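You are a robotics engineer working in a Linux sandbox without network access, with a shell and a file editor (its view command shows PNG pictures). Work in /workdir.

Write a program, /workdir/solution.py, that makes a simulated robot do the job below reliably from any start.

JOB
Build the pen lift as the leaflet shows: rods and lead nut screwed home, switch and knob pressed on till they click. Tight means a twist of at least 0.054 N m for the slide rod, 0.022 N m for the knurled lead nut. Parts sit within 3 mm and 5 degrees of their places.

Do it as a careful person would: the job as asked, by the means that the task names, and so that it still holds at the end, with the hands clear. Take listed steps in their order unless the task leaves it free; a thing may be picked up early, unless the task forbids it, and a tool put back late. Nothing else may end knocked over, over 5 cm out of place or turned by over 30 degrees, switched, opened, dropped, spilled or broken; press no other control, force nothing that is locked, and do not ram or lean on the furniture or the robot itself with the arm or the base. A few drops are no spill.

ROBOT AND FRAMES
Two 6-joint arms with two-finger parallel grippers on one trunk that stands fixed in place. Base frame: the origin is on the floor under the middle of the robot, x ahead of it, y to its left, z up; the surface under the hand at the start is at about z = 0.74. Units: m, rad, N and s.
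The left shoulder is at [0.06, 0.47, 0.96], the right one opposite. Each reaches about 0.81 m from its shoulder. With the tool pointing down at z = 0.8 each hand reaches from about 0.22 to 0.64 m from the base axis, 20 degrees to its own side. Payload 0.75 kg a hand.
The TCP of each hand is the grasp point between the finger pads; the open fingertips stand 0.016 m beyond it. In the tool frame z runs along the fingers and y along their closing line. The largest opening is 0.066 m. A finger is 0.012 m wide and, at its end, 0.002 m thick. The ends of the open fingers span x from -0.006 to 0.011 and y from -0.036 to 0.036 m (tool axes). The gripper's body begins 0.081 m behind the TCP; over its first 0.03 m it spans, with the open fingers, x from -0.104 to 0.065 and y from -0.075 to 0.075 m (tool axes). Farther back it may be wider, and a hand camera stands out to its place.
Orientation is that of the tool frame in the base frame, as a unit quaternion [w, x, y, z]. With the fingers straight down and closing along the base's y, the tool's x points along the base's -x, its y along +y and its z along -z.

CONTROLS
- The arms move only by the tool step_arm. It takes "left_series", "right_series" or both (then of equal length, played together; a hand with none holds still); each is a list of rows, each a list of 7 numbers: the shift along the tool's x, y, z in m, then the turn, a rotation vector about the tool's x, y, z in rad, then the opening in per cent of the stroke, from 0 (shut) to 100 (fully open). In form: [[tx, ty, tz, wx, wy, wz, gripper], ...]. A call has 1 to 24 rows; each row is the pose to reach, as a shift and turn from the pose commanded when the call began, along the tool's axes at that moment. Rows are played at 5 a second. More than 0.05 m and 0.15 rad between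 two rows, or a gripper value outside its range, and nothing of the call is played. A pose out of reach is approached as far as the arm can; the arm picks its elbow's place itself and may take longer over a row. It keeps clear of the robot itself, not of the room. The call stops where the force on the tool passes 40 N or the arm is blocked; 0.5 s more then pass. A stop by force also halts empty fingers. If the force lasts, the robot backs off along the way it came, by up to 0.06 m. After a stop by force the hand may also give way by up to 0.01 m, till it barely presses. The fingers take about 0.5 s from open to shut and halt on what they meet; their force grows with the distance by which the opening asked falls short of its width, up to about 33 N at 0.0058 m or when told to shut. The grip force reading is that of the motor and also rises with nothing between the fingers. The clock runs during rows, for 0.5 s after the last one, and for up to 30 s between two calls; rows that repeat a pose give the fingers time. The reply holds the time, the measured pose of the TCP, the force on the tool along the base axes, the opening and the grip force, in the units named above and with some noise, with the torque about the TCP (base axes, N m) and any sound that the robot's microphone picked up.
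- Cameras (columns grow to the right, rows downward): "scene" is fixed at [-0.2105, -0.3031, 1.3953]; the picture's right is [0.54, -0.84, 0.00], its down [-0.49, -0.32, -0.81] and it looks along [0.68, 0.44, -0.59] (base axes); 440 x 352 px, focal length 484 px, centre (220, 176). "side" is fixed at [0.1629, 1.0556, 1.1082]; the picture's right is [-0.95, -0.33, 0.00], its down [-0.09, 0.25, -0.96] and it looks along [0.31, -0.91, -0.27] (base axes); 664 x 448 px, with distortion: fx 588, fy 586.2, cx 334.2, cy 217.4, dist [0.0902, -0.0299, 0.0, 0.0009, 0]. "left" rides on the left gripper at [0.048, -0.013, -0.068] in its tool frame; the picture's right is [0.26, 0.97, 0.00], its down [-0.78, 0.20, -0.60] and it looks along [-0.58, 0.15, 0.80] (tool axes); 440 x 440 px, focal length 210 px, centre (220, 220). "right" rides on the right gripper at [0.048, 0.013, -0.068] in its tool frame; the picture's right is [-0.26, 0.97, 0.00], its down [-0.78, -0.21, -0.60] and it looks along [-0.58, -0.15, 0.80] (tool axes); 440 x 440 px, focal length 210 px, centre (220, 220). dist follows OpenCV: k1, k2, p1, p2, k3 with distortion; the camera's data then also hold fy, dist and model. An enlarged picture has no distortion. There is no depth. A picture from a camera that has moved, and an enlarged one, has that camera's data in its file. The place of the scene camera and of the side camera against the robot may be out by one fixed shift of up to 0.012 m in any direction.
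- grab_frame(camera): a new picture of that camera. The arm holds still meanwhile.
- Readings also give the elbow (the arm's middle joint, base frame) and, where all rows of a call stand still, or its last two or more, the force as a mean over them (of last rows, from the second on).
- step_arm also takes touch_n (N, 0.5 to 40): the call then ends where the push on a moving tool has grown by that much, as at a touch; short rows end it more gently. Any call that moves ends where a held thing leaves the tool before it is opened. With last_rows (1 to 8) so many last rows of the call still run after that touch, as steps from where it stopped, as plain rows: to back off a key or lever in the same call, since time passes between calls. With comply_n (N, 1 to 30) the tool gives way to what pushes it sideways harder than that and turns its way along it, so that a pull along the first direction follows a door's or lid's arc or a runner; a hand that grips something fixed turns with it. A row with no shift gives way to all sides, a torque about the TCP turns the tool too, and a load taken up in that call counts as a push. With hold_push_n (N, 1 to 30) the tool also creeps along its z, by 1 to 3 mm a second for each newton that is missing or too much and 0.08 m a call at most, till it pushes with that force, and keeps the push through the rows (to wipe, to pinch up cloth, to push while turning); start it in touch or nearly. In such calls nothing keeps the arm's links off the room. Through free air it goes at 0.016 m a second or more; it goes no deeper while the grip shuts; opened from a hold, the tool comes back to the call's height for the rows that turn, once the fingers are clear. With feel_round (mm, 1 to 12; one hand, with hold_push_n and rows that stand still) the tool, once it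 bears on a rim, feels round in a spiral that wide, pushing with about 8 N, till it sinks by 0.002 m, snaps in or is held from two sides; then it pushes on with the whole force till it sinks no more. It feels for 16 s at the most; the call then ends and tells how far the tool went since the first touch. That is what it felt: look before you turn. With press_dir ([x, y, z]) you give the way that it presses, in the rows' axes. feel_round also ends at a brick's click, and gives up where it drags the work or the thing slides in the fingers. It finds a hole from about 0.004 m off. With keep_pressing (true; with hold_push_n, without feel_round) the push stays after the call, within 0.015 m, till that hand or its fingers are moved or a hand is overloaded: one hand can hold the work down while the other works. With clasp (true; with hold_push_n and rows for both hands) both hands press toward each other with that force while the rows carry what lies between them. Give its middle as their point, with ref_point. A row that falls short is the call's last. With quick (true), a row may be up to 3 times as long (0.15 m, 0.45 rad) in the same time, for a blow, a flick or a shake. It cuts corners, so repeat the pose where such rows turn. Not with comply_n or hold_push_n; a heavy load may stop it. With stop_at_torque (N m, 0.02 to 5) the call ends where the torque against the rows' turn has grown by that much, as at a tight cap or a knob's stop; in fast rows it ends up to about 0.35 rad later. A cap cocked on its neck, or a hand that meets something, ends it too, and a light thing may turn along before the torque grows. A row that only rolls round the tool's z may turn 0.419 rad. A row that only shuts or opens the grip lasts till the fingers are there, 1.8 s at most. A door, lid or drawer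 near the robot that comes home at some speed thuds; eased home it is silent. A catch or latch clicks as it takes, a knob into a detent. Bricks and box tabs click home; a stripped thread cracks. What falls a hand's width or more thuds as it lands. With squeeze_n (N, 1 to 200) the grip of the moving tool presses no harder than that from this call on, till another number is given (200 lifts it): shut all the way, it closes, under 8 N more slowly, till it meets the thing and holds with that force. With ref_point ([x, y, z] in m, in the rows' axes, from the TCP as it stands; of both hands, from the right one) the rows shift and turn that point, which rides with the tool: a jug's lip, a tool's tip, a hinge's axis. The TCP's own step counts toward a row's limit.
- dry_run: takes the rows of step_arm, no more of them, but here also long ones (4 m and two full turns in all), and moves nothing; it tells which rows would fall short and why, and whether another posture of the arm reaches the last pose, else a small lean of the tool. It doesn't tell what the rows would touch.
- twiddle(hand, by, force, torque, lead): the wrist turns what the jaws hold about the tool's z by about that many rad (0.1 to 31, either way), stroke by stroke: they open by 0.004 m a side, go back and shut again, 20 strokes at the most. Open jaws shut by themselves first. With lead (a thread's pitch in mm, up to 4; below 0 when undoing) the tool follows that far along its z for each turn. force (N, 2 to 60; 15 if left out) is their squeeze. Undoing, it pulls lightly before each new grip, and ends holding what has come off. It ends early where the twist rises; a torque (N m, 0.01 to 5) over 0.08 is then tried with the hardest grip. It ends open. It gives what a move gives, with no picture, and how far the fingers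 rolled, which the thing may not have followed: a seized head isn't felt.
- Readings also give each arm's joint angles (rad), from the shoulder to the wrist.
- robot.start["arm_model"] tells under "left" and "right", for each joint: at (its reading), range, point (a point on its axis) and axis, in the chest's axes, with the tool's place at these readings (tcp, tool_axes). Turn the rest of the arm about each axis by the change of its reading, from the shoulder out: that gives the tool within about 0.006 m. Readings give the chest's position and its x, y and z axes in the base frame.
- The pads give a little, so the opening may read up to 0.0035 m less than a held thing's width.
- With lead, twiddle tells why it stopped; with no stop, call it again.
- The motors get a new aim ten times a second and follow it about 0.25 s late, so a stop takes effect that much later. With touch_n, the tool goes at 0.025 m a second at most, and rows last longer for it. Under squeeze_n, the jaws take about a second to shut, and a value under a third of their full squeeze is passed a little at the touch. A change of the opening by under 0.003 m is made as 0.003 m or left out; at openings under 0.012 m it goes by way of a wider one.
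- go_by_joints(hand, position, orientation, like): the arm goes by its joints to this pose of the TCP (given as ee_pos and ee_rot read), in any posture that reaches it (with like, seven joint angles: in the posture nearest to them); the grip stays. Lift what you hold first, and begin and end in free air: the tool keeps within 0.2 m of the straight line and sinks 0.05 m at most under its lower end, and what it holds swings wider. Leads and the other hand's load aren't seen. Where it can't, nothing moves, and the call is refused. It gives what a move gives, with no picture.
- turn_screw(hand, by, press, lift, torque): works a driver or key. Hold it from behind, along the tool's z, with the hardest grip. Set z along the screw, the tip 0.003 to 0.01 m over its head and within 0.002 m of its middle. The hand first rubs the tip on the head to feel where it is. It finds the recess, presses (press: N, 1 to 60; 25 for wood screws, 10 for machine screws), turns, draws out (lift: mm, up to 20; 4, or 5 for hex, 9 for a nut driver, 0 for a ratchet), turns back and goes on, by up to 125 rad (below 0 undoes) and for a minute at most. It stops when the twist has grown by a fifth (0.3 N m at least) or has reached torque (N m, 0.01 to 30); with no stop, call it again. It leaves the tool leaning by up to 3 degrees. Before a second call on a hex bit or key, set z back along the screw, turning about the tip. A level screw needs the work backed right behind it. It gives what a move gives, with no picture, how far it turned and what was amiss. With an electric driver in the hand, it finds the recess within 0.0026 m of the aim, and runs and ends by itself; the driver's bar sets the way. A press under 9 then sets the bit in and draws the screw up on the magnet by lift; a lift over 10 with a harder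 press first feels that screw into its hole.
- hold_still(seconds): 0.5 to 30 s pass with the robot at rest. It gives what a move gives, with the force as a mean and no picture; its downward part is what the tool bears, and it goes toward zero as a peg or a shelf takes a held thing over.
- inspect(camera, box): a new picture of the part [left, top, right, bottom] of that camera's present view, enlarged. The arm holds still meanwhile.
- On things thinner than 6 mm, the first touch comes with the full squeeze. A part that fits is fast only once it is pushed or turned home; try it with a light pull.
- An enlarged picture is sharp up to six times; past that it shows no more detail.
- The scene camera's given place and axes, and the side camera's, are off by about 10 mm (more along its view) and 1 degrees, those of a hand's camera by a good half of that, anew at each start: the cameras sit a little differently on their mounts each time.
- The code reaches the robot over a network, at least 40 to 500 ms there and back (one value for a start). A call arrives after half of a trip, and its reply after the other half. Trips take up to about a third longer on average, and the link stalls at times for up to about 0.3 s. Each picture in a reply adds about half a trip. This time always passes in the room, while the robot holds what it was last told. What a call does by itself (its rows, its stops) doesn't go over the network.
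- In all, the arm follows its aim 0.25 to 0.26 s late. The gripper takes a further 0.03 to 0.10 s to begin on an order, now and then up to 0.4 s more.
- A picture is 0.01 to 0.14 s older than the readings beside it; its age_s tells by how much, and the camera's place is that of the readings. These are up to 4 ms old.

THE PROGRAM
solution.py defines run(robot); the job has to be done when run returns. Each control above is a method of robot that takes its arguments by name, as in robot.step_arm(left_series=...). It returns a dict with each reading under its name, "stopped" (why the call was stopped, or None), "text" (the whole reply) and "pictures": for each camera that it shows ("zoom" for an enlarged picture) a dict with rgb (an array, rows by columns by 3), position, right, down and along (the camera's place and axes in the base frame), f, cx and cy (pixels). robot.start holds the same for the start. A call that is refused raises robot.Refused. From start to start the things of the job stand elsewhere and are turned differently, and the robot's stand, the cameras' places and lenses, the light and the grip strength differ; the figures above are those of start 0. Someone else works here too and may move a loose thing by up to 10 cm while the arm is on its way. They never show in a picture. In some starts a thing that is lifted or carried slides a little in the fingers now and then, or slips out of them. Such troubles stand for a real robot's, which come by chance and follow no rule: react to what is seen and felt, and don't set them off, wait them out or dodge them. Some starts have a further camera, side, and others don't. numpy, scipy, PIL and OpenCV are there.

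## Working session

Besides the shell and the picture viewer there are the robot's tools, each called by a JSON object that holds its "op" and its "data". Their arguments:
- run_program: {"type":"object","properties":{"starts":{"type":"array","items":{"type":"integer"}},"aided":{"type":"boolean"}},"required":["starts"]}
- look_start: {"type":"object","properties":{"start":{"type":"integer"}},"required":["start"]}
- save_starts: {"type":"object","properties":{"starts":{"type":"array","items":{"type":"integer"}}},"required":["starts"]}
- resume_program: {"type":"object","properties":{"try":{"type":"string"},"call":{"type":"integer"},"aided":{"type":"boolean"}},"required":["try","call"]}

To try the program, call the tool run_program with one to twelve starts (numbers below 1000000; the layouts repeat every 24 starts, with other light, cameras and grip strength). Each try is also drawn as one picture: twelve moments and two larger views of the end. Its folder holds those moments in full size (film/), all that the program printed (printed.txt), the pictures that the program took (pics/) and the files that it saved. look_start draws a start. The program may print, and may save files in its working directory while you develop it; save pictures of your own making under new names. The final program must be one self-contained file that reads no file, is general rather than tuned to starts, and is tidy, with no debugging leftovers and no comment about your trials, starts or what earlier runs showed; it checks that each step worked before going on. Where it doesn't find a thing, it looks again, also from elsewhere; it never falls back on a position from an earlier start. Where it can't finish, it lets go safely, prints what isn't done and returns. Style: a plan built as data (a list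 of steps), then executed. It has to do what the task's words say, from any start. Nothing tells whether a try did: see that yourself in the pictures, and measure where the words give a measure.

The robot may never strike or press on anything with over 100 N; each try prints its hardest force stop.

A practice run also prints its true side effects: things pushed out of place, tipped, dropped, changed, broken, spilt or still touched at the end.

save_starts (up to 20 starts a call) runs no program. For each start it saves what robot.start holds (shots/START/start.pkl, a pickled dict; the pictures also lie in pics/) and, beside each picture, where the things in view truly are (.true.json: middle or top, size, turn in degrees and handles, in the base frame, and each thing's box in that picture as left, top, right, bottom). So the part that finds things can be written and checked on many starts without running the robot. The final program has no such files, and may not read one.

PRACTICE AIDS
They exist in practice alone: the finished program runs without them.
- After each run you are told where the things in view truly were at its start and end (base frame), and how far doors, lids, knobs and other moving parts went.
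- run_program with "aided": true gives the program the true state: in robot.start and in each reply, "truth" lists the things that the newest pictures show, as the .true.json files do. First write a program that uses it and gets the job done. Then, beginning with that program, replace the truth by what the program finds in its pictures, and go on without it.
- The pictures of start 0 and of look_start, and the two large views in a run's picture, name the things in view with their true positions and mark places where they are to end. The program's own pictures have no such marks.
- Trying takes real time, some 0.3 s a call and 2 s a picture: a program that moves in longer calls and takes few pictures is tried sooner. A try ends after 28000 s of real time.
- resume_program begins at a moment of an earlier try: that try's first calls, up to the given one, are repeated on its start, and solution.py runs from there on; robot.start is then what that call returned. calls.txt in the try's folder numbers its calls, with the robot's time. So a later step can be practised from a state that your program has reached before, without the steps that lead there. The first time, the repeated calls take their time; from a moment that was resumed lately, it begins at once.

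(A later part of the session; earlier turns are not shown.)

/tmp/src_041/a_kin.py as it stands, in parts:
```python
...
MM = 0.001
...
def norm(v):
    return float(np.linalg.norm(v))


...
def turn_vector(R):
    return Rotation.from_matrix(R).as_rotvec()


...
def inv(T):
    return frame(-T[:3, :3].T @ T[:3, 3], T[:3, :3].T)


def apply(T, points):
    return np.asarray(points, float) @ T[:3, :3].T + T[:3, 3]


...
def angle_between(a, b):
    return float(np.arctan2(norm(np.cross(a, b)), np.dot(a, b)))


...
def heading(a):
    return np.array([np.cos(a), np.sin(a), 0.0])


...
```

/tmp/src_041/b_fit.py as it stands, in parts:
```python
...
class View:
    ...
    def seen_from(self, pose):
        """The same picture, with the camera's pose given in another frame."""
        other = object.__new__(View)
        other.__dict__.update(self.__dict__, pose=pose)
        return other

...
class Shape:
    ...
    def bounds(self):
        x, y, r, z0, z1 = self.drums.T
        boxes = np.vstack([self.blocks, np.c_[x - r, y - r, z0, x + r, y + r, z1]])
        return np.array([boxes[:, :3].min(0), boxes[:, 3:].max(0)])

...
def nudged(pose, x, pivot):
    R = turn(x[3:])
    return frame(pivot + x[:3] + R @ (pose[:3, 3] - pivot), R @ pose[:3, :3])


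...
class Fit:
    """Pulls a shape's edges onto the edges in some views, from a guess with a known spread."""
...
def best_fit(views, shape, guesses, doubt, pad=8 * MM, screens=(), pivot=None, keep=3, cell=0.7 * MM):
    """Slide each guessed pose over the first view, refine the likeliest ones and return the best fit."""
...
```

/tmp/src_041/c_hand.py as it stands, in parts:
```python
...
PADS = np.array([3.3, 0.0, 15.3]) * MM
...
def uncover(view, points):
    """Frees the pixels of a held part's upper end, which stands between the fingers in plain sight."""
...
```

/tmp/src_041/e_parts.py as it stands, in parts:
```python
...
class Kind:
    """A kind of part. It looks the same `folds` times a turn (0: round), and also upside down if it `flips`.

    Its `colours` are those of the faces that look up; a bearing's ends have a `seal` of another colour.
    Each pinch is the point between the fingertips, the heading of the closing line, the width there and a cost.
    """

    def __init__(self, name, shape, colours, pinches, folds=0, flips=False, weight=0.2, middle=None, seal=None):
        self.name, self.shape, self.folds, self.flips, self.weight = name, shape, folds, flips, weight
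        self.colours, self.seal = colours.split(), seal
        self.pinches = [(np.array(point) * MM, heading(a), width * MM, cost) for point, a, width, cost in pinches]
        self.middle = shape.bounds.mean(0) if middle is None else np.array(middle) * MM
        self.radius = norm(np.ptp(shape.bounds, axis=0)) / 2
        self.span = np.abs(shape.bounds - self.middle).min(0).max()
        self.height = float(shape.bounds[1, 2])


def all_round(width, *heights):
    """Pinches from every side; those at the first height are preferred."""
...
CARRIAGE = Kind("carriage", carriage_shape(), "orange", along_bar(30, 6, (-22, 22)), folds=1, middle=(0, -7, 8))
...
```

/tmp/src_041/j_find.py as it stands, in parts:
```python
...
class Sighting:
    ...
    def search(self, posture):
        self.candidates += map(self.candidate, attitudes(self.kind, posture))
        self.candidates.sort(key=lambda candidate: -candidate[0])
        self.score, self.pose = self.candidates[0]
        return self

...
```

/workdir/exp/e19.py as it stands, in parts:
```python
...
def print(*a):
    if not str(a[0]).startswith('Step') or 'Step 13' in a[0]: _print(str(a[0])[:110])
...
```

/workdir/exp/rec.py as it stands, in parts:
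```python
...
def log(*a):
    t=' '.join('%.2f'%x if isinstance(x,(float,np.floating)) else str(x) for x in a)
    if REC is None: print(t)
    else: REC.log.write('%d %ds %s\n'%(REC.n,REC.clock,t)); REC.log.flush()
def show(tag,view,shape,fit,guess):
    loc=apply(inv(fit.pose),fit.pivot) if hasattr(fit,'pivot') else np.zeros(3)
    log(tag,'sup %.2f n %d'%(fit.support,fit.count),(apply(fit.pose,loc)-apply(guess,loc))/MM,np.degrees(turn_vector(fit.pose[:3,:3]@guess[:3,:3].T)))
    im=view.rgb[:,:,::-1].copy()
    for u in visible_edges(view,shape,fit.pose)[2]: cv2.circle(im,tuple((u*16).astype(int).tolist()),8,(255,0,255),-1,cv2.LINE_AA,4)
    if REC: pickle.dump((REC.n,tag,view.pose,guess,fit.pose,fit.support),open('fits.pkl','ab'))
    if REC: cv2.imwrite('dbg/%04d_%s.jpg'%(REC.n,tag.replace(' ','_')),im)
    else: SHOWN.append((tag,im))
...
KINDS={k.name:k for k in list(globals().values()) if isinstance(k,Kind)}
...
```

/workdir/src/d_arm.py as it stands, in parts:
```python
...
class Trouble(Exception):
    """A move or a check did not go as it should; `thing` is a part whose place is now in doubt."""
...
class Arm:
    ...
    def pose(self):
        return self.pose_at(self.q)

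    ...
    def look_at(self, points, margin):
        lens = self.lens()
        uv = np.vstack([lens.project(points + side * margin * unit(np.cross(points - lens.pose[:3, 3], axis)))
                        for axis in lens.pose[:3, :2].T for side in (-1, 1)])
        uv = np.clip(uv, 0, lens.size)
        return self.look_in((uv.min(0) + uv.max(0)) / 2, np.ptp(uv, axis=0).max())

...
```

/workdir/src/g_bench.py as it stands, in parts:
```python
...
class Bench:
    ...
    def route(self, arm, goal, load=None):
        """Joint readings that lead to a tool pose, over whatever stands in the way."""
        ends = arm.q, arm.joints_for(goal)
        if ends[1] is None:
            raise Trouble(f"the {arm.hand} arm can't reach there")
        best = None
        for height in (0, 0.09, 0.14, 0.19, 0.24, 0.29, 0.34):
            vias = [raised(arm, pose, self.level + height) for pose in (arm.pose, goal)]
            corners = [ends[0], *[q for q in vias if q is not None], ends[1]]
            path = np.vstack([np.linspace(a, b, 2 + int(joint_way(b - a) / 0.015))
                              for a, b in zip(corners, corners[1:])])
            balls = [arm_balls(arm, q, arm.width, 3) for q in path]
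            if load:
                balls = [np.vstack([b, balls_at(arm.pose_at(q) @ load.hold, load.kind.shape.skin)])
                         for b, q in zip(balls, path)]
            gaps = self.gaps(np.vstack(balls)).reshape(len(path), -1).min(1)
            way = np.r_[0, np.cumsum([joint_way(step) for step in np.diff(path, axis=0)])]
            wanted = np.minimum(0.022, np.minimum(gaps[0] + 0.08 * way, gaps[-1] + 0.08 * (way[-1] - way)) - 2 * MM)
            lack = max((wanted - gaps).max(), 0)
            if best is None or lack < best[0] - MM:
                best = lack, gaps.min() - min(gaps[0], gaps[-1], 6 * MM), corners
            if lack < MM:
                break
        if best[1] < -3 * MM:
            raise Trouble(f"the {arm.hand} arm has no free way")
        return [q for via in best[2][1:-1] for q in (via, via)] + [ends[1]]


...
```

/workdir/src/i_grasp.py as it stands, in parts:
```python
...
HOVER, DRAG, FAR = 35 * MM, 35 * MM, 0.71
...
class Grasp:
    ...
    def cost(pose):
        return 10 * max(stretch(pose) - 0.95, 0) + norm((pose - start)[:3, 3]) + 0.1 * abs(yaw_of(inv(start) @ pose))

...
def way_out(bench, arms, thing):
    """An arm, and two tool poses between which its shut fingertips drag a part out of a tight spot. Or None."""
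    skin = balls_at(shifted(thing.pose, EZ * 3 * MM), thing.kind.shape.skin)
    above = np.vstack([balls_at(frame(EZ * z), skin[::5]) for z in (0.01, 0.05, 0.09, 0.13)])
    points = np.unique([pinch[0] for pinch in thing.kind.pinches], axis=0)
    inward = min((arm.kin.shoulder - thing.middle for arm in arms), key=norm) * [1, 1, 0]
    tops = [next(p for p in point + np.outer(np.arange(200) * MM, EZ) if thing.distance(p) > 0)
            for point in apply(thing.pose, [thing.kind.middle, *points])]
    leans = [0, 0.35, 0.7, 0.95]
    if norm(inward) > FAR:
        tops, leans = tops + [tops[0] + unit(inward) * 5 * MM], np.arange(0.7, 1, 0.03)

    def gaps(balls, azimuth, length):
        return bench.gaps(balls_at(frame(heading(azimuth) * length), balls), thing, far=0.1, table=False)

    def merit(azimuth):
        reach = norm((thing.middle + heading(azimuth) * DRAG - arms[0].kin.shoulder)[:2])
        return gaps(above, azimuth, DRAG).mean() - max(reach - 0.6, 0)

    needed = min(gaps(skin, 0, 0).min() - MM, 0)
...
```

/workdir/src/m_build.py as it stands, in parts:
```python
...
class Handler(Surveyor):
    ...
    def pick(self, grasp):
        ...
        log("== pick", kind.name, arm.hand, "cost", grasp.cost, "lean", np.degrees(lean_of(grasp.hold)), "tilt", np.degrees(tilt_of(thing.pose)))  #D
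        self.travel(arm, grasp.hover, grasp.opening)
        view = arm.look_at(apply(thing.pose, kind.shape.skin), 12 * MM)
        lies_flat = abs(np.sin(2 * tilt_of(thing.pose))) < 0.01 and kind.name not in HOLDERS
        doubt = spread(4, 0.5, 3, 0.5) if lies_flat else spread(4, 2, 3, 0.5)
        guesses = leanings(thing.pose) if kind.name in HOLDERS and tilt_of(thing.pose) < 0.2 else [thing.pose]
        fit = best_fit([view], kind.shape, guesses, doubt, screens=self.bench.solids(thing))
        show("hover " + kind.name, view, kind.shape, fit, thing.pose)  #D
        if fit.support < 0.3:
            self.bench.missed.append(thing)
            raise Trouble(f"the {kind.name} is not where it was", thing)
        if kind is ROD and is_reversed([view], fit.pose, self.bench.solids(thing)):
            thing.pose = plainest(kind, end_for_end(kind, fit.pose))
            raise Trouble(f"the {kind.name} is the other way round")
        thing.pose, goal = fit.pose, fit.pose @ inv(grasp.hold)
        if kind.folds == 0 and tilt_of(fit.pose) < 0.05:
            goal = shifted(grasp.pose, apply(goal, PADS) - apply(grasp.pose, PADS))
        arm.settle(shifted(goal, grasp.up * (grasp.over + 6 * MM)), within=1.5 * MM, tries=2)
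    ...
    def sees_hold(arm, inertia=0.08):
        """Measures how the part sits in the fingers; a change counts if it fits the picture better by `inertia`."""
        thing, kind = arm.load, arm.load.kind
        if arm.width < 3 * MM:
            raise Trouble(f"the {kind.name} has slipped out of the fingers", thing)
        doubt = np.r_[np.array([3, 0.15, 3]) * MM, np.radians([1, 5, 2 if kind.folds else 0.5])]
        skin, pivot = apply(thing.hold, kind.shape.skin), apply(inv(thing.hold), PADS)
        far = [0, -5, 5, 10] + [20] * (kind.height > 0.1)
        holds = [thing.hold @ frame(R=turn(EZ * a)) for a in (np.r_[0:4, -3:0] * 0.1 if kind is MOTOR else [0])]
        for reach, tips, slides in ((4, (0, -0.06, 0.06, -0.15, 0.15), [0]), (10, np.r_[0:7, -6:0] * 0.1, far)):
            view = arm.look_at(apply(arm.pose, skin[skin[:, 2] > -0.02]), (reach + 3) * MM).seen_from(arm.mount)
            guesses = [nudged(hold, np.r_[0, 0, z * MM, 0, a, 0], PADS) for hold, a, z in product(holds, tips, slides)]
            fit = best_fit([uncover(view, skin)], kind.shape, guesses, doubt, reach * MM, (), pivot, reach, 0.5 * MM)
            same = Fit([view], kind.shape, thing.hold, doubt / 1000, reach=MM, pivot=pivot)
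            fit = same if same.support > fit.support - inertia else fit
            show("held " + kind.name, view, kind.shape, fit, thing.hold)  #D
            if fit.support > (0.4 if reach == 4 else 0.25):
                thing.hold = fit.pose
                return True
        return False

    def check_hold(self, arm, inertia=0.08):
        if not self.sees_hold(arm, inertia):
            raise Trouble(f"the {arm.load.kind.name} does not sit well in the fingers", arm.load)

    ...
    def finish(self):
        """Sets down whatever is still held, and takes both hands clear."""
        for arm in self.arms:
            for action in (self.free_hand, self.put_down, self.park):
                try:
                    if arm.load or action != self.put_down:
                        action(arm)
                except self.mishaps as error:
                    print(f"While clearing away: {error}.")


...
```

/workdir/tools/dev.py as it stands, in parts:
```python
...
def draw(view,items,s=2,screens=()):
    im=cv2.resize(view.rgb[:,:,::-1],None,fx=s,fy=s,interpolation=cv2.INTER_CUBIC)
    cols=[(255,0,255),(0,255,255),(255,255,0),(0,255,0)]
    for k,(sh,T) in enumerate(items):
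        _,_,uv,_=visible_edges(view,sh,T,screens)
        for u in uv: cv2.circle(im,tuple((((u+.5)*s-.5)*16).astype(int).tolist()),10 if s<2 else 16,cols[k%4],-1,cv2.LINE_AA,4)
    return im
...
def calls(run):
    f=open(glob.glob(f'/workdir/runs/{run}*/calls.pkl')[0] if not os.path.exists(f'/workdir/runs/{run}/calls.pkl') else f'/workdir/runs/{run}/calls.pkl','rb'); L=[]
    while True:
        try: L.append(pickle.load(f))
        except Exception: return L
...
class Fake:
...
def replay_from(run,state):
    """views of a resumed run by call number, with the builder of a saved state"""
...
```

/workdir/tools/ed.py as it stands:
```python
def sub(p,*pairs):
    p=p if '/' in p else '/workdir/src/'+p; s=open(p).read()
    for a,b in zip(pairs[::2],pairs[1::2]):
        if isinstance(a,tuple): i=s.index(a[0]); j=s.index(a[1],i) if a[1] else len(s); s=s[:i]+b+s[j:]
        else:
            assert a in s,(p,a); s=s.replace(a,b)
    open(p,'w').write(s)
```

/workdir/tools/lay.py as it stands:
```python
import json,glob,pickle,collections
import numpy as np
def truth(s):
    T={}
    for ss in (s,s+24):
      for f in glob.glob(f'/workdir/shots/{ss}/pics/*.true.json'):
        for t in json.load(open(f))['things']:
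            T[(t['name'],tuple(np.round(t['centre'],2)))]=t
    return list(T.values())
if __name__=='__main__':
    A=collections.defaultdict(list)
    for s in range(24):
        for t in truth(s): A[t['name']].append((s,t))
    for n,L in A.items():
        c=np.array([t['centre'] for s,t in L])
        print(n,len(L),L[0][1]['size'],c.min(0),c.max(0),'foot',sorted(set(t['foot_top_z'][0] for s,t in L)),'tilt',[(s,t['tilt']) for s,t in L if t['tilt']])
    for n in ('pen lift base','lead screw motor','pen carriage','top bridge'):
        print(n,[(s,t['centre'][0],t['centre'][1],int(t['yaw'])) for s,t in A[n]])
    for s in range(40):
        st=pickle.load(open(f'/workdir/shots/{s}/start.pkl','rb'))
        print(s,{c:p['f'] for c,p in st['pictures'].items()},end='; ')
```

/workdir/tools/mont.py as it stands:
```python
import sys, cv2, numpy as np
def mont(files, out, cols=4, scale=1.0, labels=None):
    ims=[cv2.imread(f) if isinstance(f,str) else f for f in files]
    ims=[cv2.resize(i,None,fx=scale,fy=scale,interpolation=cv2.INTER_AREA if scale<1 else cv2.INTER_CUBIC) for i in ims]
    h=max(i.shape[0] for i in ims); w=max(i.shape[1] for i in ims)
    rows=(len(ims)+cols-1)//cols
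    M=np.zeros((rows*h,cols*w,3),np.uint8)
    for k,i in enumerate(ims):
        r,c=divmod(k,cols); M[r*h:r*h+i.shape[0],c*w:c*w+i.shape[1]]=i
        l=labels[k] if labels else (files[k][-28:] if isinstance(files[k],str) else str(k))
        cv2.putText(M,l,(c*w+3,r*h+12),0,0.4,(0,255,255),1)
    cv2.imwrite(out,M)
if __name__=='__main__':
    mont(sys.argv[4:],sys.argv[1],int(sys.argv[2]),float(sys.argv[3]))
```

View /workdir/view/m.png

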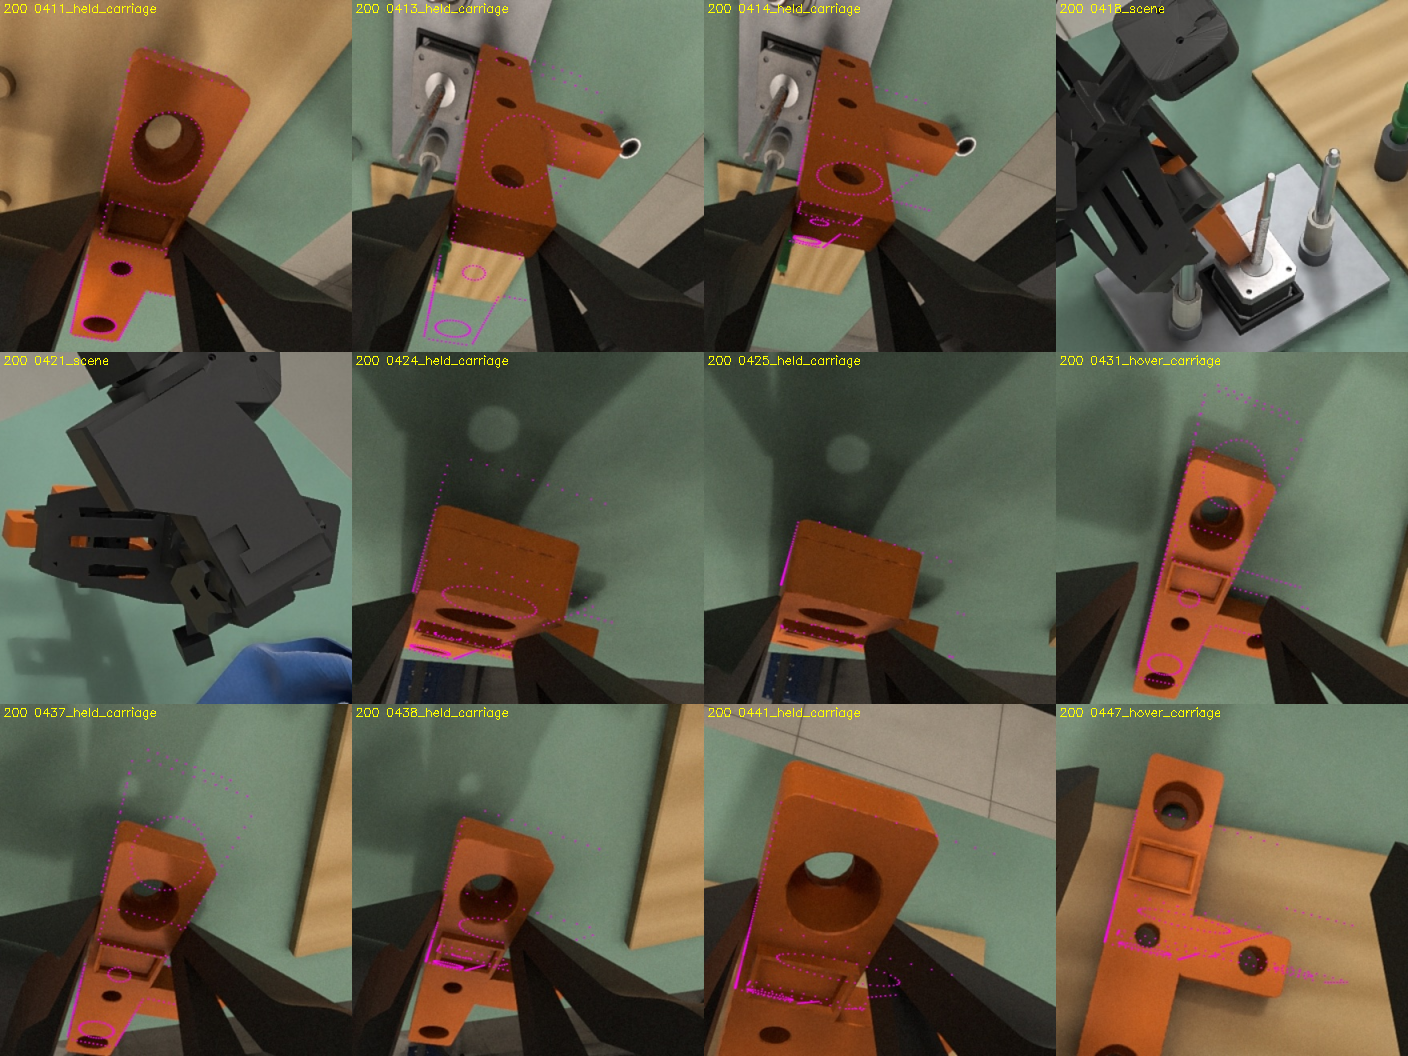

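```bash
cd /workdir && cat > /tmp/st.py <<'E'
import re,glob,collections,numpy as np
D=collections.defaultdict(list)
for f in glob.glob('runs/03[5-6]*/log.txt')+glob.glob('runs/04[0-9]*/log.txt'):
    for l in open(f):
        m=re.match(r'(\d+) \d+s (held|hover) (.*) sup ([\d.]+) n (\d+)',l)
        if m: D[m[2],m[3]].append((float(m[4]),int(m[5]),f[5:17].replace('start','')+':'+m[1]))
for k in sorted(D):
    v=sorted(D[k]); s=np.array([x[0] for x in v]); n=np.array([x[1] for x in v])
    print(k,len(v),np.percentile(s,[2,10,50]).round(2),'n',np.percentile(n,[2,50]).round(),[(x[0],x[2]) for x in v if 0.15<x[0]<0.62*np.median(s) and '045_200' not in x[2]][:5])
E
python3 /tmp/st.py
```

```text
('held', 'bridge') 108 [0.73 0.8  0.85] n [141. 197.] []
('held', 'bumper') 245 [0.37 0.4  0.45] n [ 91. 118.] []
('held', 'carriage') 89 [0.36 0.73 0.79] n [208. 249.] []
('held', 'knob') 142 [0.54 0.57 0.63] n [147. 164.] []
('held', 'lead nut') 151 [0.45 0.5  0.56] n [ 92. 145.] [(0.26, '035_132:547')]
('held', 'linear bearing') 252 [0.5  0.55 0.62] n [113. 123.] []
('held', 'motor') 127 [0.45 0.5  0.61] n [182. 290.] [(0.34, '036_143:197')]
('held', 'pen') 78 [0.54 0.56 0.62] n [120. 139.] []
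('held', 'red bearing') 136 [0.58 0.64 0.7 ] n [127. 132.] []
('held', 'slide rod') 177 [0.55 0.61 0.72] n [ 83. 161.] []
('held', 'stop sleeve') 163 [0.42 0.47 0.57] n [ 98. 114.] []
('held', 'switch') 134 [0.52 0.56 0.65] n [72. 96.] []
('held', 'weight') 123 [0.48 0.52 0.6 ] n [103. 109.] []
('hover', 'base') 13 [0.55 0.61 0.72] n [276. 347.] []
('hover', 'bridge') 58 [0.36 0.84 0.89] n [172. 226.] [(0.33, '045_207:687'), (0.52, '035_135:734')]
('hover', 'bumper') 115 [0.56 0.59 0.66] n [122. 156.] [(0.17, '041_198:733')]
('hover', 'carriage') 44 [0.4  0.79 0.85] n [232. 282.] []
('hover', 'knob') 72 [0.47 0.57 0.63] n [209. 235.] []
('hover', 'lead nut') 81 [0.01 0.43 0.54] n [132. 183.] [(0.28, '035_132:514'), (0.32, '035_132:542')]
('hover', 'linear bearing') 134 [0.02 0.54 0.63] n [174. 185.] []
('hover', 'motor') 62 [0.4  0.52 0.64] n [242. 403.] [(0.22, '036_143:163'), (0.38, '036_143:191')]
('hover', 'pen') 40 [0.63 0.65 0.7 ] n [113. 114.] []
('hover', 'red bearing') 69 [0.5  0.62 0.73] n [148. 176.] []
('hover', 'slide rod') 114 [0.11 0.12 0.74] n [140. 141.] [(0.17, '036_143:425'), (0.3, '036_143:334')]
('hover', 'stop sleeve') 82 [0.53 0.59 0.65] n [131. 156.] []
('hover', 'switch') 70 [0.23 0.58 0.67] n [124. 150.] []
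('hover', 'weight') 63 [0.51 0.56 0.6 ] n [ 99. 153.] []
```

```bash
cd /workdir && sed -n 46,77p src/c_hand.py; cat src/k_look.py
```

```text
def free_of_fingers(view, width):
    """The pixels not covered by the fingers; the view's pose is given in the tool frame."""
    covered = np.zeros(view.rgb.shape[:2], np.uint8)
    for side in (-1, 1):
        uv = np.clip(view.project(finger_corners(width, side)), -3e4, 3e4)
        for pair in zip(uv, uv[1:]):
            cv2.fillConvexPoly(covered, cv2.convexHull(np.vstack(pair).round().astype(np.int32)), 1)
    grow = 2 * int(1.5 + view.f / 250) + 1
    return cv2.dilate(covered, np.ones((grow, grow), np.uint8)) == 0


def uncover(view, points):
    """Frees the pixels of a held part's upper end, which stands between the fingers in plain sight."""
    points = points[(points[:, 2] < 0) & (points[:, 2] > -0.03)]
    if len(points):
        hull = cv2.convexHull(view.project(points).round().astype(np.int32))
        free = cv2.fillConvexPoly(view.free.astype(np.uint8), hull, 1)
        view.free = cv2.polylines(free, [hull], True, 1, int(view.f / 20)) > 0
    return view


def fit_camera_mount(picture, nominal, width):
    """Where the camera truly sits in the tool frame, judged from the fingers in its picture."""
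    view, shape = View(picture, nominal), finger_outline(width)
    edges = EdgeMap(view, 0.5, 50)
    guesses = [edges.slide(shape, frame(nominal[:3, :3] @ [x, y, z]))
               for x in (-0.008, 0, 0.008) for y in (-0.008, 0, 0.008) for z in np.arange(-7, 8) * 0.003]
    guesses.sort(key=lambda guess: -guess[0])
    fits = [Fit([view], shape, np.eye(4), spread(10, 1), start, 3 * MM, pivot=nominal[:3, 3])
            for _, start in guesses[:4]]
    best = max(fits, key=lambda fit: fit.support * fit.count)
    return inv(best.pose) @ nominal


# ---------------------------------------------------------------- looking over the table

# For each hand: the point of the table it points at, its turn about itself and its lean to the side.
VANTAGES = {
    "right": [(0.33, -0.32, 0, 0), (0.55, -0.32, 1.0, 0), (0.66, -0.24, -0.3, 0), (0.57, -0.1, -1.0, 0),
              (0.35, -0.1, -2.2, 0.3), (0.42, -0.12, -0.7, -0.3), (0.45, 0.08, 0.8, 0), (0.42, -0.1, 2.3, 0.2)],
    "left": [(0.35, 0.1, 0, 0), (0.56, 0.1, 1.0, 0), (0.57, 0.3, -1.0, 0), (0.35, 0.3, -2.2, 0.3),
             (0.35, 0.5, -1.2, -0.3), (0.58, 0.48, 0, 0), (0.68, 0.52, -0.8, 0), (0.55, 0.66, 1.2, 0),
             (0.42, 0.42, 2.4, 0.3), (0.45, 0.2, 2.2, -0.3)],
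}


def vantage(arm, x, y, roll, side):
    """A tool pose high over the table that points at a spot, leaning outward as far as the reach demands."""
    spot = np.array([x, y, TABLE])
    out = np.arctan2(*(spot - arm.kin.shoulder)[1::-1])
    for lean in np.arange(0, 1.2, 0.05):
        R = turn(heading(out) * side - heading(out + np.pi / 2) * lean) @ tool_axes(out + np.pi + roll)
        pose = frame(spot - R[:, 2] * max(0.25, 0.245 / -R[2, 2]), R)
        if arm.joints_for(pose, 0.96) is not None:
            break
    return pose


class Surveyor:
    """Moves the arms about and keeps the bench up to date with what their cameras see."""

    def __init__(self, robot):
        self.robot = robot
        self.left, self.right = self.arms = [Arm(robot, "left"), Arm(robot, "right")]
        self.bench, self.overviews = Bench(), 0

    def park(self, arm):
        place = frame([0.3, 1.2 * arm.kin.shoulder[1], 1.03], tool_axes(np.pi))
        if norm(arm.pose[:3, 3] - place[:3, 3]) > 0.05:
            self.move(arm, place)

    def move(self, arm, goal):
        if not arm.aim_known:
            arm.restate_aim()
        arm.follow(self.bench.route(arm, goal, arm.load))

    def travel(self, arm, goal, opening=None):
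        """Moves a hand with the other one out of the way; its fingers close up before it, and open after it."""
        self.park(self.right if arm is self.left else self.left)
        opening = arm.opening if opening is None else opening
        arm.opening = min(opening, arm.opening) if arm.pose[2, 3] > self.bench.level + 0.2 else arm.opening
        self.move(arm, goal)
        if opening != arm.opening:
            arm.grip(opening)

    def overview(self, near=None):
        """Views of the whole table, or of the part of it round a point; each time from other places."""
        views, aside = [], 0.025 * min(self.overviews, 1) * heading(2.4 * self.overviews)
        self.overviews += 1
        for arm in (self.right, self.left):
            half = arm.whole.size[0] / 2
            for x, y, roll, side in VANTAGES[arm.hand]:
                if near is None or norm(near[:2] - [x, y]) < 0.22:
                    self.travel(arm, vantage(arm, x + aside[0], y + aside[1], roll, side), STROKE)
                    views += [arm.look(), arm.look_in((half, half / 2), half) if near is None else arm.look(near, 0.13)]
            if arm.mat is None:
                arm.mat = mat_hue([view for view in views if view.arm is arm])
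        return [tint(view) for view in views]

    def close_ups(self, things):
        """Enlarged views of each of these things from several sides."""
        lenses, views = [], []
        for arm in (self.left, self.right):
            for spot in VANTAGES[arm.hand][::-1]:
                lenses.append(arm.lens(vantage(arm, *spot)))
                lenses[-1].arm, lenses[-1].things = arm, []
        for thing in things:
            most = 5 if thing.kind is MOTOR else 2 if thing.kind.span > 0.05 else 3
            for lens in best_views(lenses, thing.middle, thing.kind.span + 5 * MM, self.bench.solids(thing), most):
                lens.things.append(thing)
        for lens in lenses:
            if lens.things:
                self.travel(lens.arm, lens.pose @ inv(lens.arm.mount), STROKE)
                views += [tint(lens.arm.look(thing.middle, thing.kind.span + 25 * MM)) for thing in lens.things]
        return views

    def search(self, views):
        """Finds the missing parts in these views, and makes sure of each one from close by."""
        bench, before, examined = self.bench, list(self.bench.things), []
        for last in (False, False, True):
            known = list(bench.things)
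            new = find_parts(views, bench) + bench.things[len(known):]
            log("found", *["%s %.2f;" % (t.kind.name, getattr(t, "score", [0])[0]) for t in new])  #D
            new = [t for t in new if all(norm(t.middle - place) > 0.015 for place in examined)]
            if last or not new:
                break
            examined += [t.middle for t in new]
            views = views + self.close_ups(new)
            bench.things = [t for t in bench.things if t not in new]
        for motor in set(bench.loose(MOTOR)) - set(before):
            turn_to_label(motor, views)

    def look_for(self, kind, near=None):
        """Searches round a point, then the whole table, and at last also the places that were ruled out."""
        bench = self.bench
        for place in [near] * (near is not None) + [None]:
            if bench.lacks(kind):
                views = self.overview(place)
                self.search(views)
        if bench.lacks(kind) and bench.emptied + bench.missed:
            bench.emptied, bench.missed = [], []
            self.search(views)

    def front_views(self, point):
        """Looks at a point of the pen lift from one side after another, and yields each fit of the whole."""
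        arm, bench = self.left, self.bench
        for side in (-0.3, 0.3, -0.9):
            azimuth = yaw_of(bench.base.pose) - np.pi / 2 + side
            R = tool_axes(azimuth, -0.4)
            pose = frame(apply(bench.base.pose, point) + 0.125 * heading(azimuth) + 0.15 * EZ - R @ arm.mount[:3, 3], R)
            poses = [shifted(pose, EZ * lift) for lift in (0, 0.025, 0.05, 0.08)]
            pose = next((p for p in poses if (bench.room(arm, [p], STROKE) or 0) > 0.012), None)
            if pose is not None:
                self.travel(arm, pose, 0.05)
                shape, screens = bench.assembly(), bench.solids(*bench.fitted())
                view = arm.look_at(apply(bench.base.pose, shape.skin), 10 * MM)
                guesses = [bench.base.pose @ frame(R=turn(EZ * yaw)) for yaw in (0, -0.04, 0.04, -0.09, 0.09)]
                fit = best_fit([view], shape, guesses, spread(5, 0.01, 2, 0.1), 15 * MM, screens, cell=MM)
                show("front", view, shape, fit, bench.base.pose)  #D
                if fit.support > 0.35:
                    bench.move_base(upright(*fit.pose[:2, 3], bench.level, yaw_of(fit.pose)))
                    yield Fit([view], shape, fit.pose, spread(3, 0.5), reach=MM, screens=screens)

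    def find_base(self):
        bench = self.bench
        if next(self.front_views(np.array([0, 0, 0.04])), None) is None:
            views, things = self.overview(bench.base.pose[:3, 3]), bench.things
            bench.things = bench.loose()
            found = find_parts(views, bench, [[BASE]]) + bench.loose(BASE)
            bench.things = things
            if not found:
                raise Trouble("the base is not to be seen")
            bench.move_base(upright(*found[0].pose[:2, 3], bench.level, yaw_of(found[0].pose)))

    def height_in_place(self, thing, seat, highest):
        """How far over its seat a part is seen, and the view that shows it; None if it isn't there."""
        kind, doubt, best = thing.kind, spread(0.4, 0.5, 2, 3), None
        for whole in self.front_views(apply(seat, kind.middle)):
            place, screens = whole.pose @ seat, [(self.bench.assembly(), whole.pose)]
            for top in (15 * MM, highest + 6 * MM):
                skin = apply(place, kind.shape.skin)
                view = self.left.look_at(np.vstack([skin, skin + EZ * top]), 10 * MM)
                fits = [Fit([view], kind.shape, shifted(place, EZ * z), doubt, reach=1.2 * MM, screens=screens)
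                        for z in np.arange(0, top, 3 * MM)]
                fit = max(fits, key=lambda f: f.support - min(4 * abs(f.pose[2, 3] - place[2, 3]), 0.06))
                show("placed " + kind.name, view, kind.shape, fit, place)  #D
                if fit.support > (best[0] if best else 0.33):
                    best = fit.support, (fit.pose - place)[2, 3], view.seen_from(thing.pose @ inv(fit.pose) @ view.pose)
                if fit.support > 0.45:
                    return best[1:]
        return best and best[1:]

    def survey(self):
        """Calibrates both arms on the boards and the base, and finds the leaflet and the parts."""
        self.bench = bench = Bench()
        for arm in self.arms:
            arm.offsets = np.zeros(6)
        views = self.overview()
        wholes, board = views[::2], board_shape()

        def recalibrate(sightings, marks, looseness=1.0):
            if len(sightings) < 8:
                raise Trouble("the boards are not to be seen")
            marks, disagreement = calibrate(self.arms, sightings, marks, looseness)
            log("calibrated", len(sightings), disagreement, self.left.offsets * 1e3, self.right.offsets * 1e3)  #D
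            if disagreement > 3:
                raise Trouble("the views of the boards do not agree")
            for view in views:
                view.pose = view.arm.pose_at(view.q) @ view.arm.mount
            bench.level = marks[0][2, 3]
            bench.fixtures[:2] = zip((holder_board_shape(), peg_board_shape()), marks)
            return marks

        marks = find_boards(wholes, TABLE)
        marks = recalibrate(rough_sightings(wholes, board, marks), marks, 4)
        for error in (5, 3):
            marks = recalibrate(fine_sightings(views, [board, board], marks, error), marks)
        bench.fixtures.append((leaflet_shape(), find_leaflet(wholes, bench.level, (marks[0] + marks[1])[1, 3] / 2)))
        bench.bare = votes(wholes, [patches(view, "mat") for view in wholes],
                           table_grid(bench.CELL, bench.level)) > 0.6
        find_parts(views, bench, [[BASE]])
        if bench.lacks(BASE):
            raise Trouble("the base is not to be seen")
        bench.base = bench.things[0]
        bench.base.seat = np.eye(4)
        marks.append(bench.base.pose)
        bench.move_base(recalibrate(fine_sightings(views, [board, board, BASE.shape], marks, 3), marks)[2])
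        self.search(views)
        return True
```

```bash
cd /workdir && grep -H "passed its limit" runs/0[34]*/log.txt | grep '\*\*' | sed 's/(the readings.*//; s/runs.//; s/.log.txt//' | cut -c1-170; cat > /tmp/t3.py <<'E'
exec(open('/workdir/tools/dev.py').read())
import re
for f in sorted(glob.glob('runs/0[34]*/log.txt')):
    for l in open(f):
        if 'passed its limit' in l and '**' in l:
            n=int(l.split()[0]); L=calls(f.split('/')[1]); row=int(re.search(r'row (\d+)',l)[1])
            k=[k for k in L[n][2] if 'series' in k][0]; S=np.array(L[n][2][k]); P=L[n-1][2].get(k,[])
            d=np.diff(np.vstack([np.zeros(7),S]),axis=0)
            print(f[5:17],n,'row',row,'of',len(S),'prev rows',len(P),'mm',(np.linalg.norm(d[:,:3],axis=1)*1e3).round()[max(0,row-5):row+2],'rad',np.linalg.norm(d[:,3:6],axis=1).round(2)[max(0,row-5):row+2])
E
python3 /tmp/t3.py
```

```text
030_start103:908 2013s    ** step_arm {'stopped': 'stopped in row 4 (left hand): the force on the tool passed its limit at 40 N 
030_start103:937 2077s    ** step_arm {'stopped': 'stopped in row 4 (left hand): the force on the tool passed its limit at 40 N 
030_start103:968 2143s    ** step_arm {'stopped': 'stopped in row 4 (left hand): the force on the tool passed its limit at 41 N 
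030_start103:997 2207s    ** step_arm {'stopped': 'stopped in row 4 (left hand): the force on the tool passed its limit at 40 N 
030_start103:1026 2271s    ** step_arm {'stopped': 'stopped in row 4 (left hand): the force on the tool passed its limit at 42 N 
030_start103:1056 2335s    ** step_arm {'stopped': 'stopped in row 4 (left hand): the force on the tool passed its limit at 40 N 
030_start103:1087 2401s    ** step_arm {'stopped': 'stopped in row 4 (left hand): the force on the tool passed its limit at 40 N 
030_start103:1119 2470s    ** step_arm {'stopped': 'stopped in row 4 (left hand): the force on the tool passed its limit at 40 N 
030_start103:1150 2537s    ** step_arm {'stopped': 'stopped in row 4 (left hand): the force on the tool passed its limit at 40 N 
030_start103:1180 2602s    ** step_arm {'stopped': 'stopped in row 4 (left hand): the force on the tool passed its limit at 41 N 
030_start103:1211 2668s    ** step_arm {'stopped': 'stopped in row 4 (left hand): the force on the tool passed its limit at 40 N 
030_start103:1243 2736s    ** step_arm {'stopped': 'stopped in row 4 (left hand): the force on the tool passed its limit at 42 N 
030_start97:895 1762s    ** step_arm {'stopped': 'stopped in row 4 (left hand): the force on the tool passed its limit at 40 N 
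030_start97:932 1830s    ** step_arm {'stopped': 'stopped in row 4 (left hand): the force on the tool passed its limit at 40 N 
030_start97:963 1889s    ** step_arm {'stopped': 'stopped in row 4 (left hand): the force on the tool passed its limit at 40 N 
030_start97:993 1947s    ** step_arm {'stopped': 'stopped in row 4 (left hand): the force on the tool passed its limit at 40 N 
030_start97:1024 2005s    ** step_arm {'stopped': 'stopped in row 4 (left hand): the force on the tool passed its limit at 40 N 
030_start97:1055 2065s    ** step_arm {'stopped': 'stopped in row 4 (left hand): the force on the tool passed its limit at 40 N 
030_start97:1086 2124s    ** step_arm {'stopped': 'stopped in row 4 (left hand): the force on the tool passed its limit at 40 N 
030_start97:1118 2185s    ** step_arm {'stopped': 'stopped in row 4 (left hand): the force on the tool passed its limit at 40 N 
030_start97:1150 2246s    ** step_arm {'stopped': 'stopped in row 4 (left hand): the force on the tool passed its limit at 40 N 
030_start97:1179 2302s    ** step_arm {'stopped': 'stopped in row 4 (left hand): the force on the tool passed its limit at 40 N 
030_start97:1211 2364s    ** step_arm {'stopped': 'stopped in row 4 (left hand): the force on the tool passed its limit at 40 N 
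030_start97:1243 2425s    ** step_arm {'stopped': 'stopped in row 4 (left hand): the force on the tool passed its limit at 40 N 
031_start98:131 262s    ** step_arm {'stopped': 'stopped in row 3 (left hand): the force on the tool passed its limit at 40 N 
031_start98:148 299s    ** step_arm {'stopped': 'stopped in row 4 (left hand): the force on the tool passed its limit at 40 N 
032_start104:674 1349s    ** step_arm {'stopped': 'stopped in row 4 (left hand): the force on the tool passed its limit at 40 N 
032_start110:696 1437s    ** step_arm {'stopped': 'stopped in row 4 (left hand): the force on the tool passed its limit at 40 N 
032_start117:170 289s    ** step_arm {'stopped': 'stopped in row 4 (left hand): the force on the tool passed its limit at 40 N 
032_start117:174 295s    ** step_arm {'stopped': 'stopped in row 3 (left hand): the force on the tool passed its limit at 40 N 
032_start117:178 299s    ** step_arm {'stopped': 'stopped in row 3 (left hand): the force on the tool passed its limit at 40 N 
032_start117:182 304s    ** step_arm {'stopped': 'stopped in row 3 (left hand): the force on the tool passed its limit at 40 N 
032_start117:186 308s    ** step_arm {'stopped': 'stopped in row 3 (left hand): the force on the tool passed its limit at 40 N 
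032_start117:190 313s    ** step_arm {'stopped': 'stopped in row 3 (left hand): the force on the tool passed its limit at 40 N 
032_start117:194 317s    ** step_arm {'stopped': 'stopped in row 4 (left hand): the force on the tool passed its limit at 40 N 
032_start117:198 322s    ** step_arm {'stopped': 'stopped in row 3 (left hand): the force on the tool passed its limit at 40 N 
032_start117:202 326s    ** step_arm {'stopped': 'stopped in row 4 (left hand): the force on the tool passed its limit at 40 N 
036_start141:170 350s    ** step_arm {'stopped': 'stopped in row 8 (left hand): the force on the tool passed its limit at 40 N 
045_start200:420 849s    ** step_arm {'stopped': 'stopped in row 3 (left hand): the force on the tool passed its limit at 44 N 
030_start103 908 row 4 of 4 prev rows 4 mm [0. 2. 2. 2.] rad [0. 0. 0. 0.]
030_start103 937 row 4 of 4 prev rows 4 mm [0. 2. 2. 2.] rad [0. 0. 0. 0.]
030_start103 968 row 4 of 4 prev rows 4 mm [0. 1. 1. 1.] rad [0. 0. 0. 0.]
030_start103 997 row 4 of 4 prev rows 4 mm [0. 2. 2. 2.] rad [0. 0. 0. 0.]
030_start103 1026 row 4 of 4 prev rows 4 mm [0. 2. 2. 2.] rad [0. 0. 0. 0.]
030_start103 1056 row 4 of 4 prev rows 4 mm [0. 2. 2. 2.] rad [0. 0. 0. 0.]
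030_start103 1087 row 4 of 4 prev rows 4 mm [0. 2. 2. 2.] rad [0. 0. 0. 0.]
030_start103 1119 row 4 of 4 prev rows 4 mm [0. 2. 2. 2.] rad [0. 0. 0. 0.]
030_start103 1150 row 4 of 4 prev rows 4 mm [0. 2. 2. 2.] rad [0. 0. 0. 0.]
030_start103 1180 row 4 of 4 prev rows 4 mm [0. 2. 2. 2.] rad [0. 0. 0. 0.]
030_start103 1211 row 4 of 4 prev rows 4 mm [0. 2. 2. 2.] rad [0. 0. 0. 0.]
030_start103 1243 row 4 of 4 prev rows 4 mm [0. 2. 2. 2.] rad [0. 0. 0. 0.]
030_start97/ 895 row 4 of 4 prev rows 4 mm [0. 2. 2. 2.] rad [0. 0. 0. 0.]
030_start97/ 932 row 4 of 4 prev rows 4 mm [0. 2. 2. 2.] rad [0. 0. 0. 0.]
030_start97/ 963 row 4 of 4 prev rows 4 mm [0. 1. 1. 1.] rad [0. 0. 0. 0.]
030_start97/ 993 row 4 of 4 prev rows 4 mm [0. 2. 2. 2.] rad [0. 0. 0. 0.]
030_start97/ 1024 row 4 of 4 prev rows 4 mm [0. 2. 2. 2.] rad [0. 0. 0. 0.]
030_start97/ 1055 row 4 of 4 prev rows 4 mm [0. 2. 2. 2.] rad [0. 0. 0. 0.]
030_start97/ 1086 row 4 of 4 prev rows 4 mm [0. 2. 2. 2.] rad [0. 0. 0. 0.]
030_start97/ 1118 row 4 of 4 prev rows 4 mm [0. 2. 2. 2.] rad [0. 0. 0. 0.]
030_start97/ 1150 row 4 of 4 prev rows 4 mm [0. 2. 2. 2.] rad [0. 0. 0. 0.]
030_start97/ 1179 row 4 of 4 prev rows 4 mm [0. 2. 2. 2.] rad [0. 0. 0. 0.]
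030_start97/ 1211 row 4 of 4 prev rows 4 mm [0. 2. 2. 2.] rad [0. 0. 0. 0.]
030_start97/ 1243 row 4 of 4 prev rows 4 mm [0. 2. 2. 2.] rad [0. 0. 0. 0.]
031_start98/ 131 row 3 of 24 prev rows 5 mm [12.  4.  4.  4.  4.] rad [0.02 0.   0.   0.   0.  ]
031_start98/ 148 row 4 of 24 prev rows 5 mm [12.  4.  4.  4.  4.  4.] rad [0.02 0.   0.   0.   0.   0.  ]
032_start104 674 row 4 of 4 prev rows 4 mm [0. 2. 2. 2.] rad [0. 0. 0. 0.]
032_start110 696 row 4 of 4 prev rows 4 mm [0. 2. 2. 2.] rad [0. 0. 0. 0.]
032_start117 170 row 4 of 23 prev rows 0 mm [27. 28. 28. 28. 13. 15.] rad [0.04 0.   0.   0.   0.02 0.13]
032_start117 174 row 3 of 22 prev rows 13 mm [ 7. 24. 24. 12. 15.] rad [0.01 0.   0.   0.01 0.13]
032_start117 178 row 3 of 21 prev rows 9 mm [27. 28. 13. 14. 15.] rad [0.04 0.   0.02 0.13 0.13]
032_start117 182 row 3 of 13 prev rows 6 mm [23. 40. 40. 40. 40.] rad [0.04 0.11 0.11 0.1  0.1 ]
032_start117 186 row 3 of 21 prev rows 7 mm [26. 31. 13. 14. 14.] rad [0.04 0.   0.02 0.14 0.14]
032_start117 190 row 3 of 21 prev rows 7 mm [22. 34. 12. 14. 14.] rad [0.04 0.   0.02 0.14 0.14]
032_start117 194 row 4 of 13 prev rows 6 mm [26. 38. 38. 38. 38. 38.] rad [0.04 0.12 0.11 0.11 0.1  0.1 ]
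032_start117 198 row 3 of 22 prev rows 8 mm [25. 30. 12. 14. 14.] rad [0.05 0.   0.02 0.14 0.14]
032_start117 202 row 4 of 22 prev rows 5 mm [21. 31. 12. 14. 14. 14.] rad [0.03 0.   0.01 0.14 0.14 0.14]
036_start141 170 row 8 of 24 prev rows 0 mm [20.  8. 15. 23. 23. 23. 23.] rad [0.03 0.04 0.08 0.12 0.12 0.13 0.13]
045_start200 420 row 3 of 5 prev rows 24 mm [37. 25. 12. 11.  3.] rad [0.01 0.   0.   0.   0.  ]
```

```bash
cd /workdir && cat > /tmp/p.py <<'E'
import sys; sys.path.insert(0,'/workdir/tools')
from ed import sub
sub('src/m_build.py',
('''        for reach, tips, slides in ((4,''','''    def check_hold'''),
'''        best = None
        for reach, tips, slides in ((4, (0, -0.06, 0.06, -0.15, 0.15), [0]), (10, np.r_[0:7, -6:0] * 0.1, far),
                                    (10, np.arange(63) * 0.1, [0])):
            guesses = [nudged(hold, np.r_[0, 0, z * MM, 0, a, 0], PADS) for hold, a, z in product(holds, tips, slides)]
            extent = skin if max(tips) < 1 else np.vstack([apply(guess, kind.shape.skin[::9]) for guess in guesses])
            view = arm.look_at(apply(arm.pose, extent[extent[:, 2] > -0.02]), (reach + 3) * MM).seen_from(arm.mount)
            fit = best_fit([uncover(view, skin)], kind.shape, guesses, doubt, reach * MM, (), pivot, reach, 0.5 * MM)
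            same = Fit([view], kind.shape, thing.hold, doubt / 1000, reach=MM, pivot=pivot)
            fit = same if same.support > fit.support - inertia else fit
            show("held " + kind.name, view, kind.shape, fit, thing.hold)  #D
            best = fit if best is None or fit.support > best.support + 0.08 else best
            if best.support > 0.4 + kind.boldness:
                break
        if best.support < 0.25 + kind.boldness:
            return False
        turned, thing.hold = angle_between(best.pose[:3, 2], thing.hold[:3, 2]), best.pose
        if turned > 0.25 and inertia:
            raise Trouble(f"the {kind.name} has turned in the fingers")
        return True

''',
'''        if fit.support < 0.3:
            self.bench.missed''','''        if fit.support < 0.3 + kind.boldness:
            self.bench.missed''',
'''(self.free_hand, self.put_down, self.park)''','''(self.free_hand, self.put_down, self.put_down, self.park)''')
sub('src/e_parts.py',
'''        self.height = float(shape.bounds[1, 2])
''','''        self.height = float(shape.bounds[1, 2])
        self.is_bar = np.ptp(shape.bounds[:, 0]) > 6 * self.height
        self.boldness = 0.2 * self.is_bar
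''',
'''the width there and a cost.
''','''the width there and a cost.
    A bar's long edges fit many wrong poses, so it must fit a picture better than other parts, by its `boldness`.
''')
sub('src/i_grasp.py',
'''    """An arm, and two tool poses between which its shut fingertips drag a part out of a tight spot. Or None."""
''','''    """An arm, and two tool poses between which its shut fingertips drag a part out of a tight spot. Or None.

    A bar that stands on its edge is dragged crosswise, which lays it flat.
    """
''',
'''        return gaps(above, azimuth, DRAG).mean() - max(reach - 0.6, 0)
''','''        over = -heading(azimuth) @ thing.pose[:3, 2] * (thing.kind.is_bar and abs(thing.pose[2, 2]) < 0.87)
        return gaps(above, azimuth, DRAG).mean() - max(reach - 0.6, 0) + abs(over) + 0.2 * over
''')
E
python3 /tmp/p.py; cat > /tmp/t2.py <<'E'
exec(open('/workdir/tools/dev.py').read())
Fake.Refused=KeyError
print([k.name for k in KINDS.values() if k.is_bar])
def fits(run):
    f=open(f'/workdir/runs/{run}/fits.pkl','rb'); L=[]
    while True:
        try: L.append(pickle.load(f))
        except Exception: return L
ims=[]
for run,ns in (('045_start200',(413,414,424,425)),):
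    B,V=replay_from(run,run+'/state_0'); F={x[0]:x for x in fits(run) if x[1].startswith('held')}
    for n in ns:
        arm=B.left; view=V[n].seen_from(arm.mount); hold=F[413][3]; K=CARRIAGE
        doubt = np.r_[np.array([3, 0.15, 3]) * MM, np.radians([1, 5, 2])]
        skin, pivot = apply(hold, K.shape.skin), apply(inv(hold), PADS)
        t0=time.time()
        guesses=[nudged(hold,np.r_[0,0,0,0,a,0],PADS) for a in np.arange(63)*.1]
        fit=best_fit([uncover(view,skin)],K.shape,guesses,doubt,10*MM,(),pivot,10,0.5*MM)
        print(run,n,round(fit.support,2),fit.count,np.degrees(turn_vector((inv(hold)@fit.pose)[:3,:3])),(apply(fit.pose,pivot)-PADS)/MM,round(time.time()-t0,2))
        ims.append(draw(view,[(K.shape,fit.pose)],1))
cv2.imwrite('view/m.png',np.hstack([cv2.resize(i,(350,350)) for i in ims]))
E
python3 /tmp/t2.py
```

```text
['carriage', 'bridge']
045_start200 413 0.64 54 [ -1.32 128.9    1.41] [-0.21  0.01 -0.21] 0.16
045_start200 414 0.63 55 [  0.49 -51.42  -0.2 ] [-0.87  0.06  0.73] 0.17
045_start200 424 0.65 63 [ -0.48 126.02   1.27] [4.15 0.02 2.  ] 0.21
045_start200 425 0.89 65 [ -2.03 117.84   2.64] [1.44 0.03 0.33] 0.21
```

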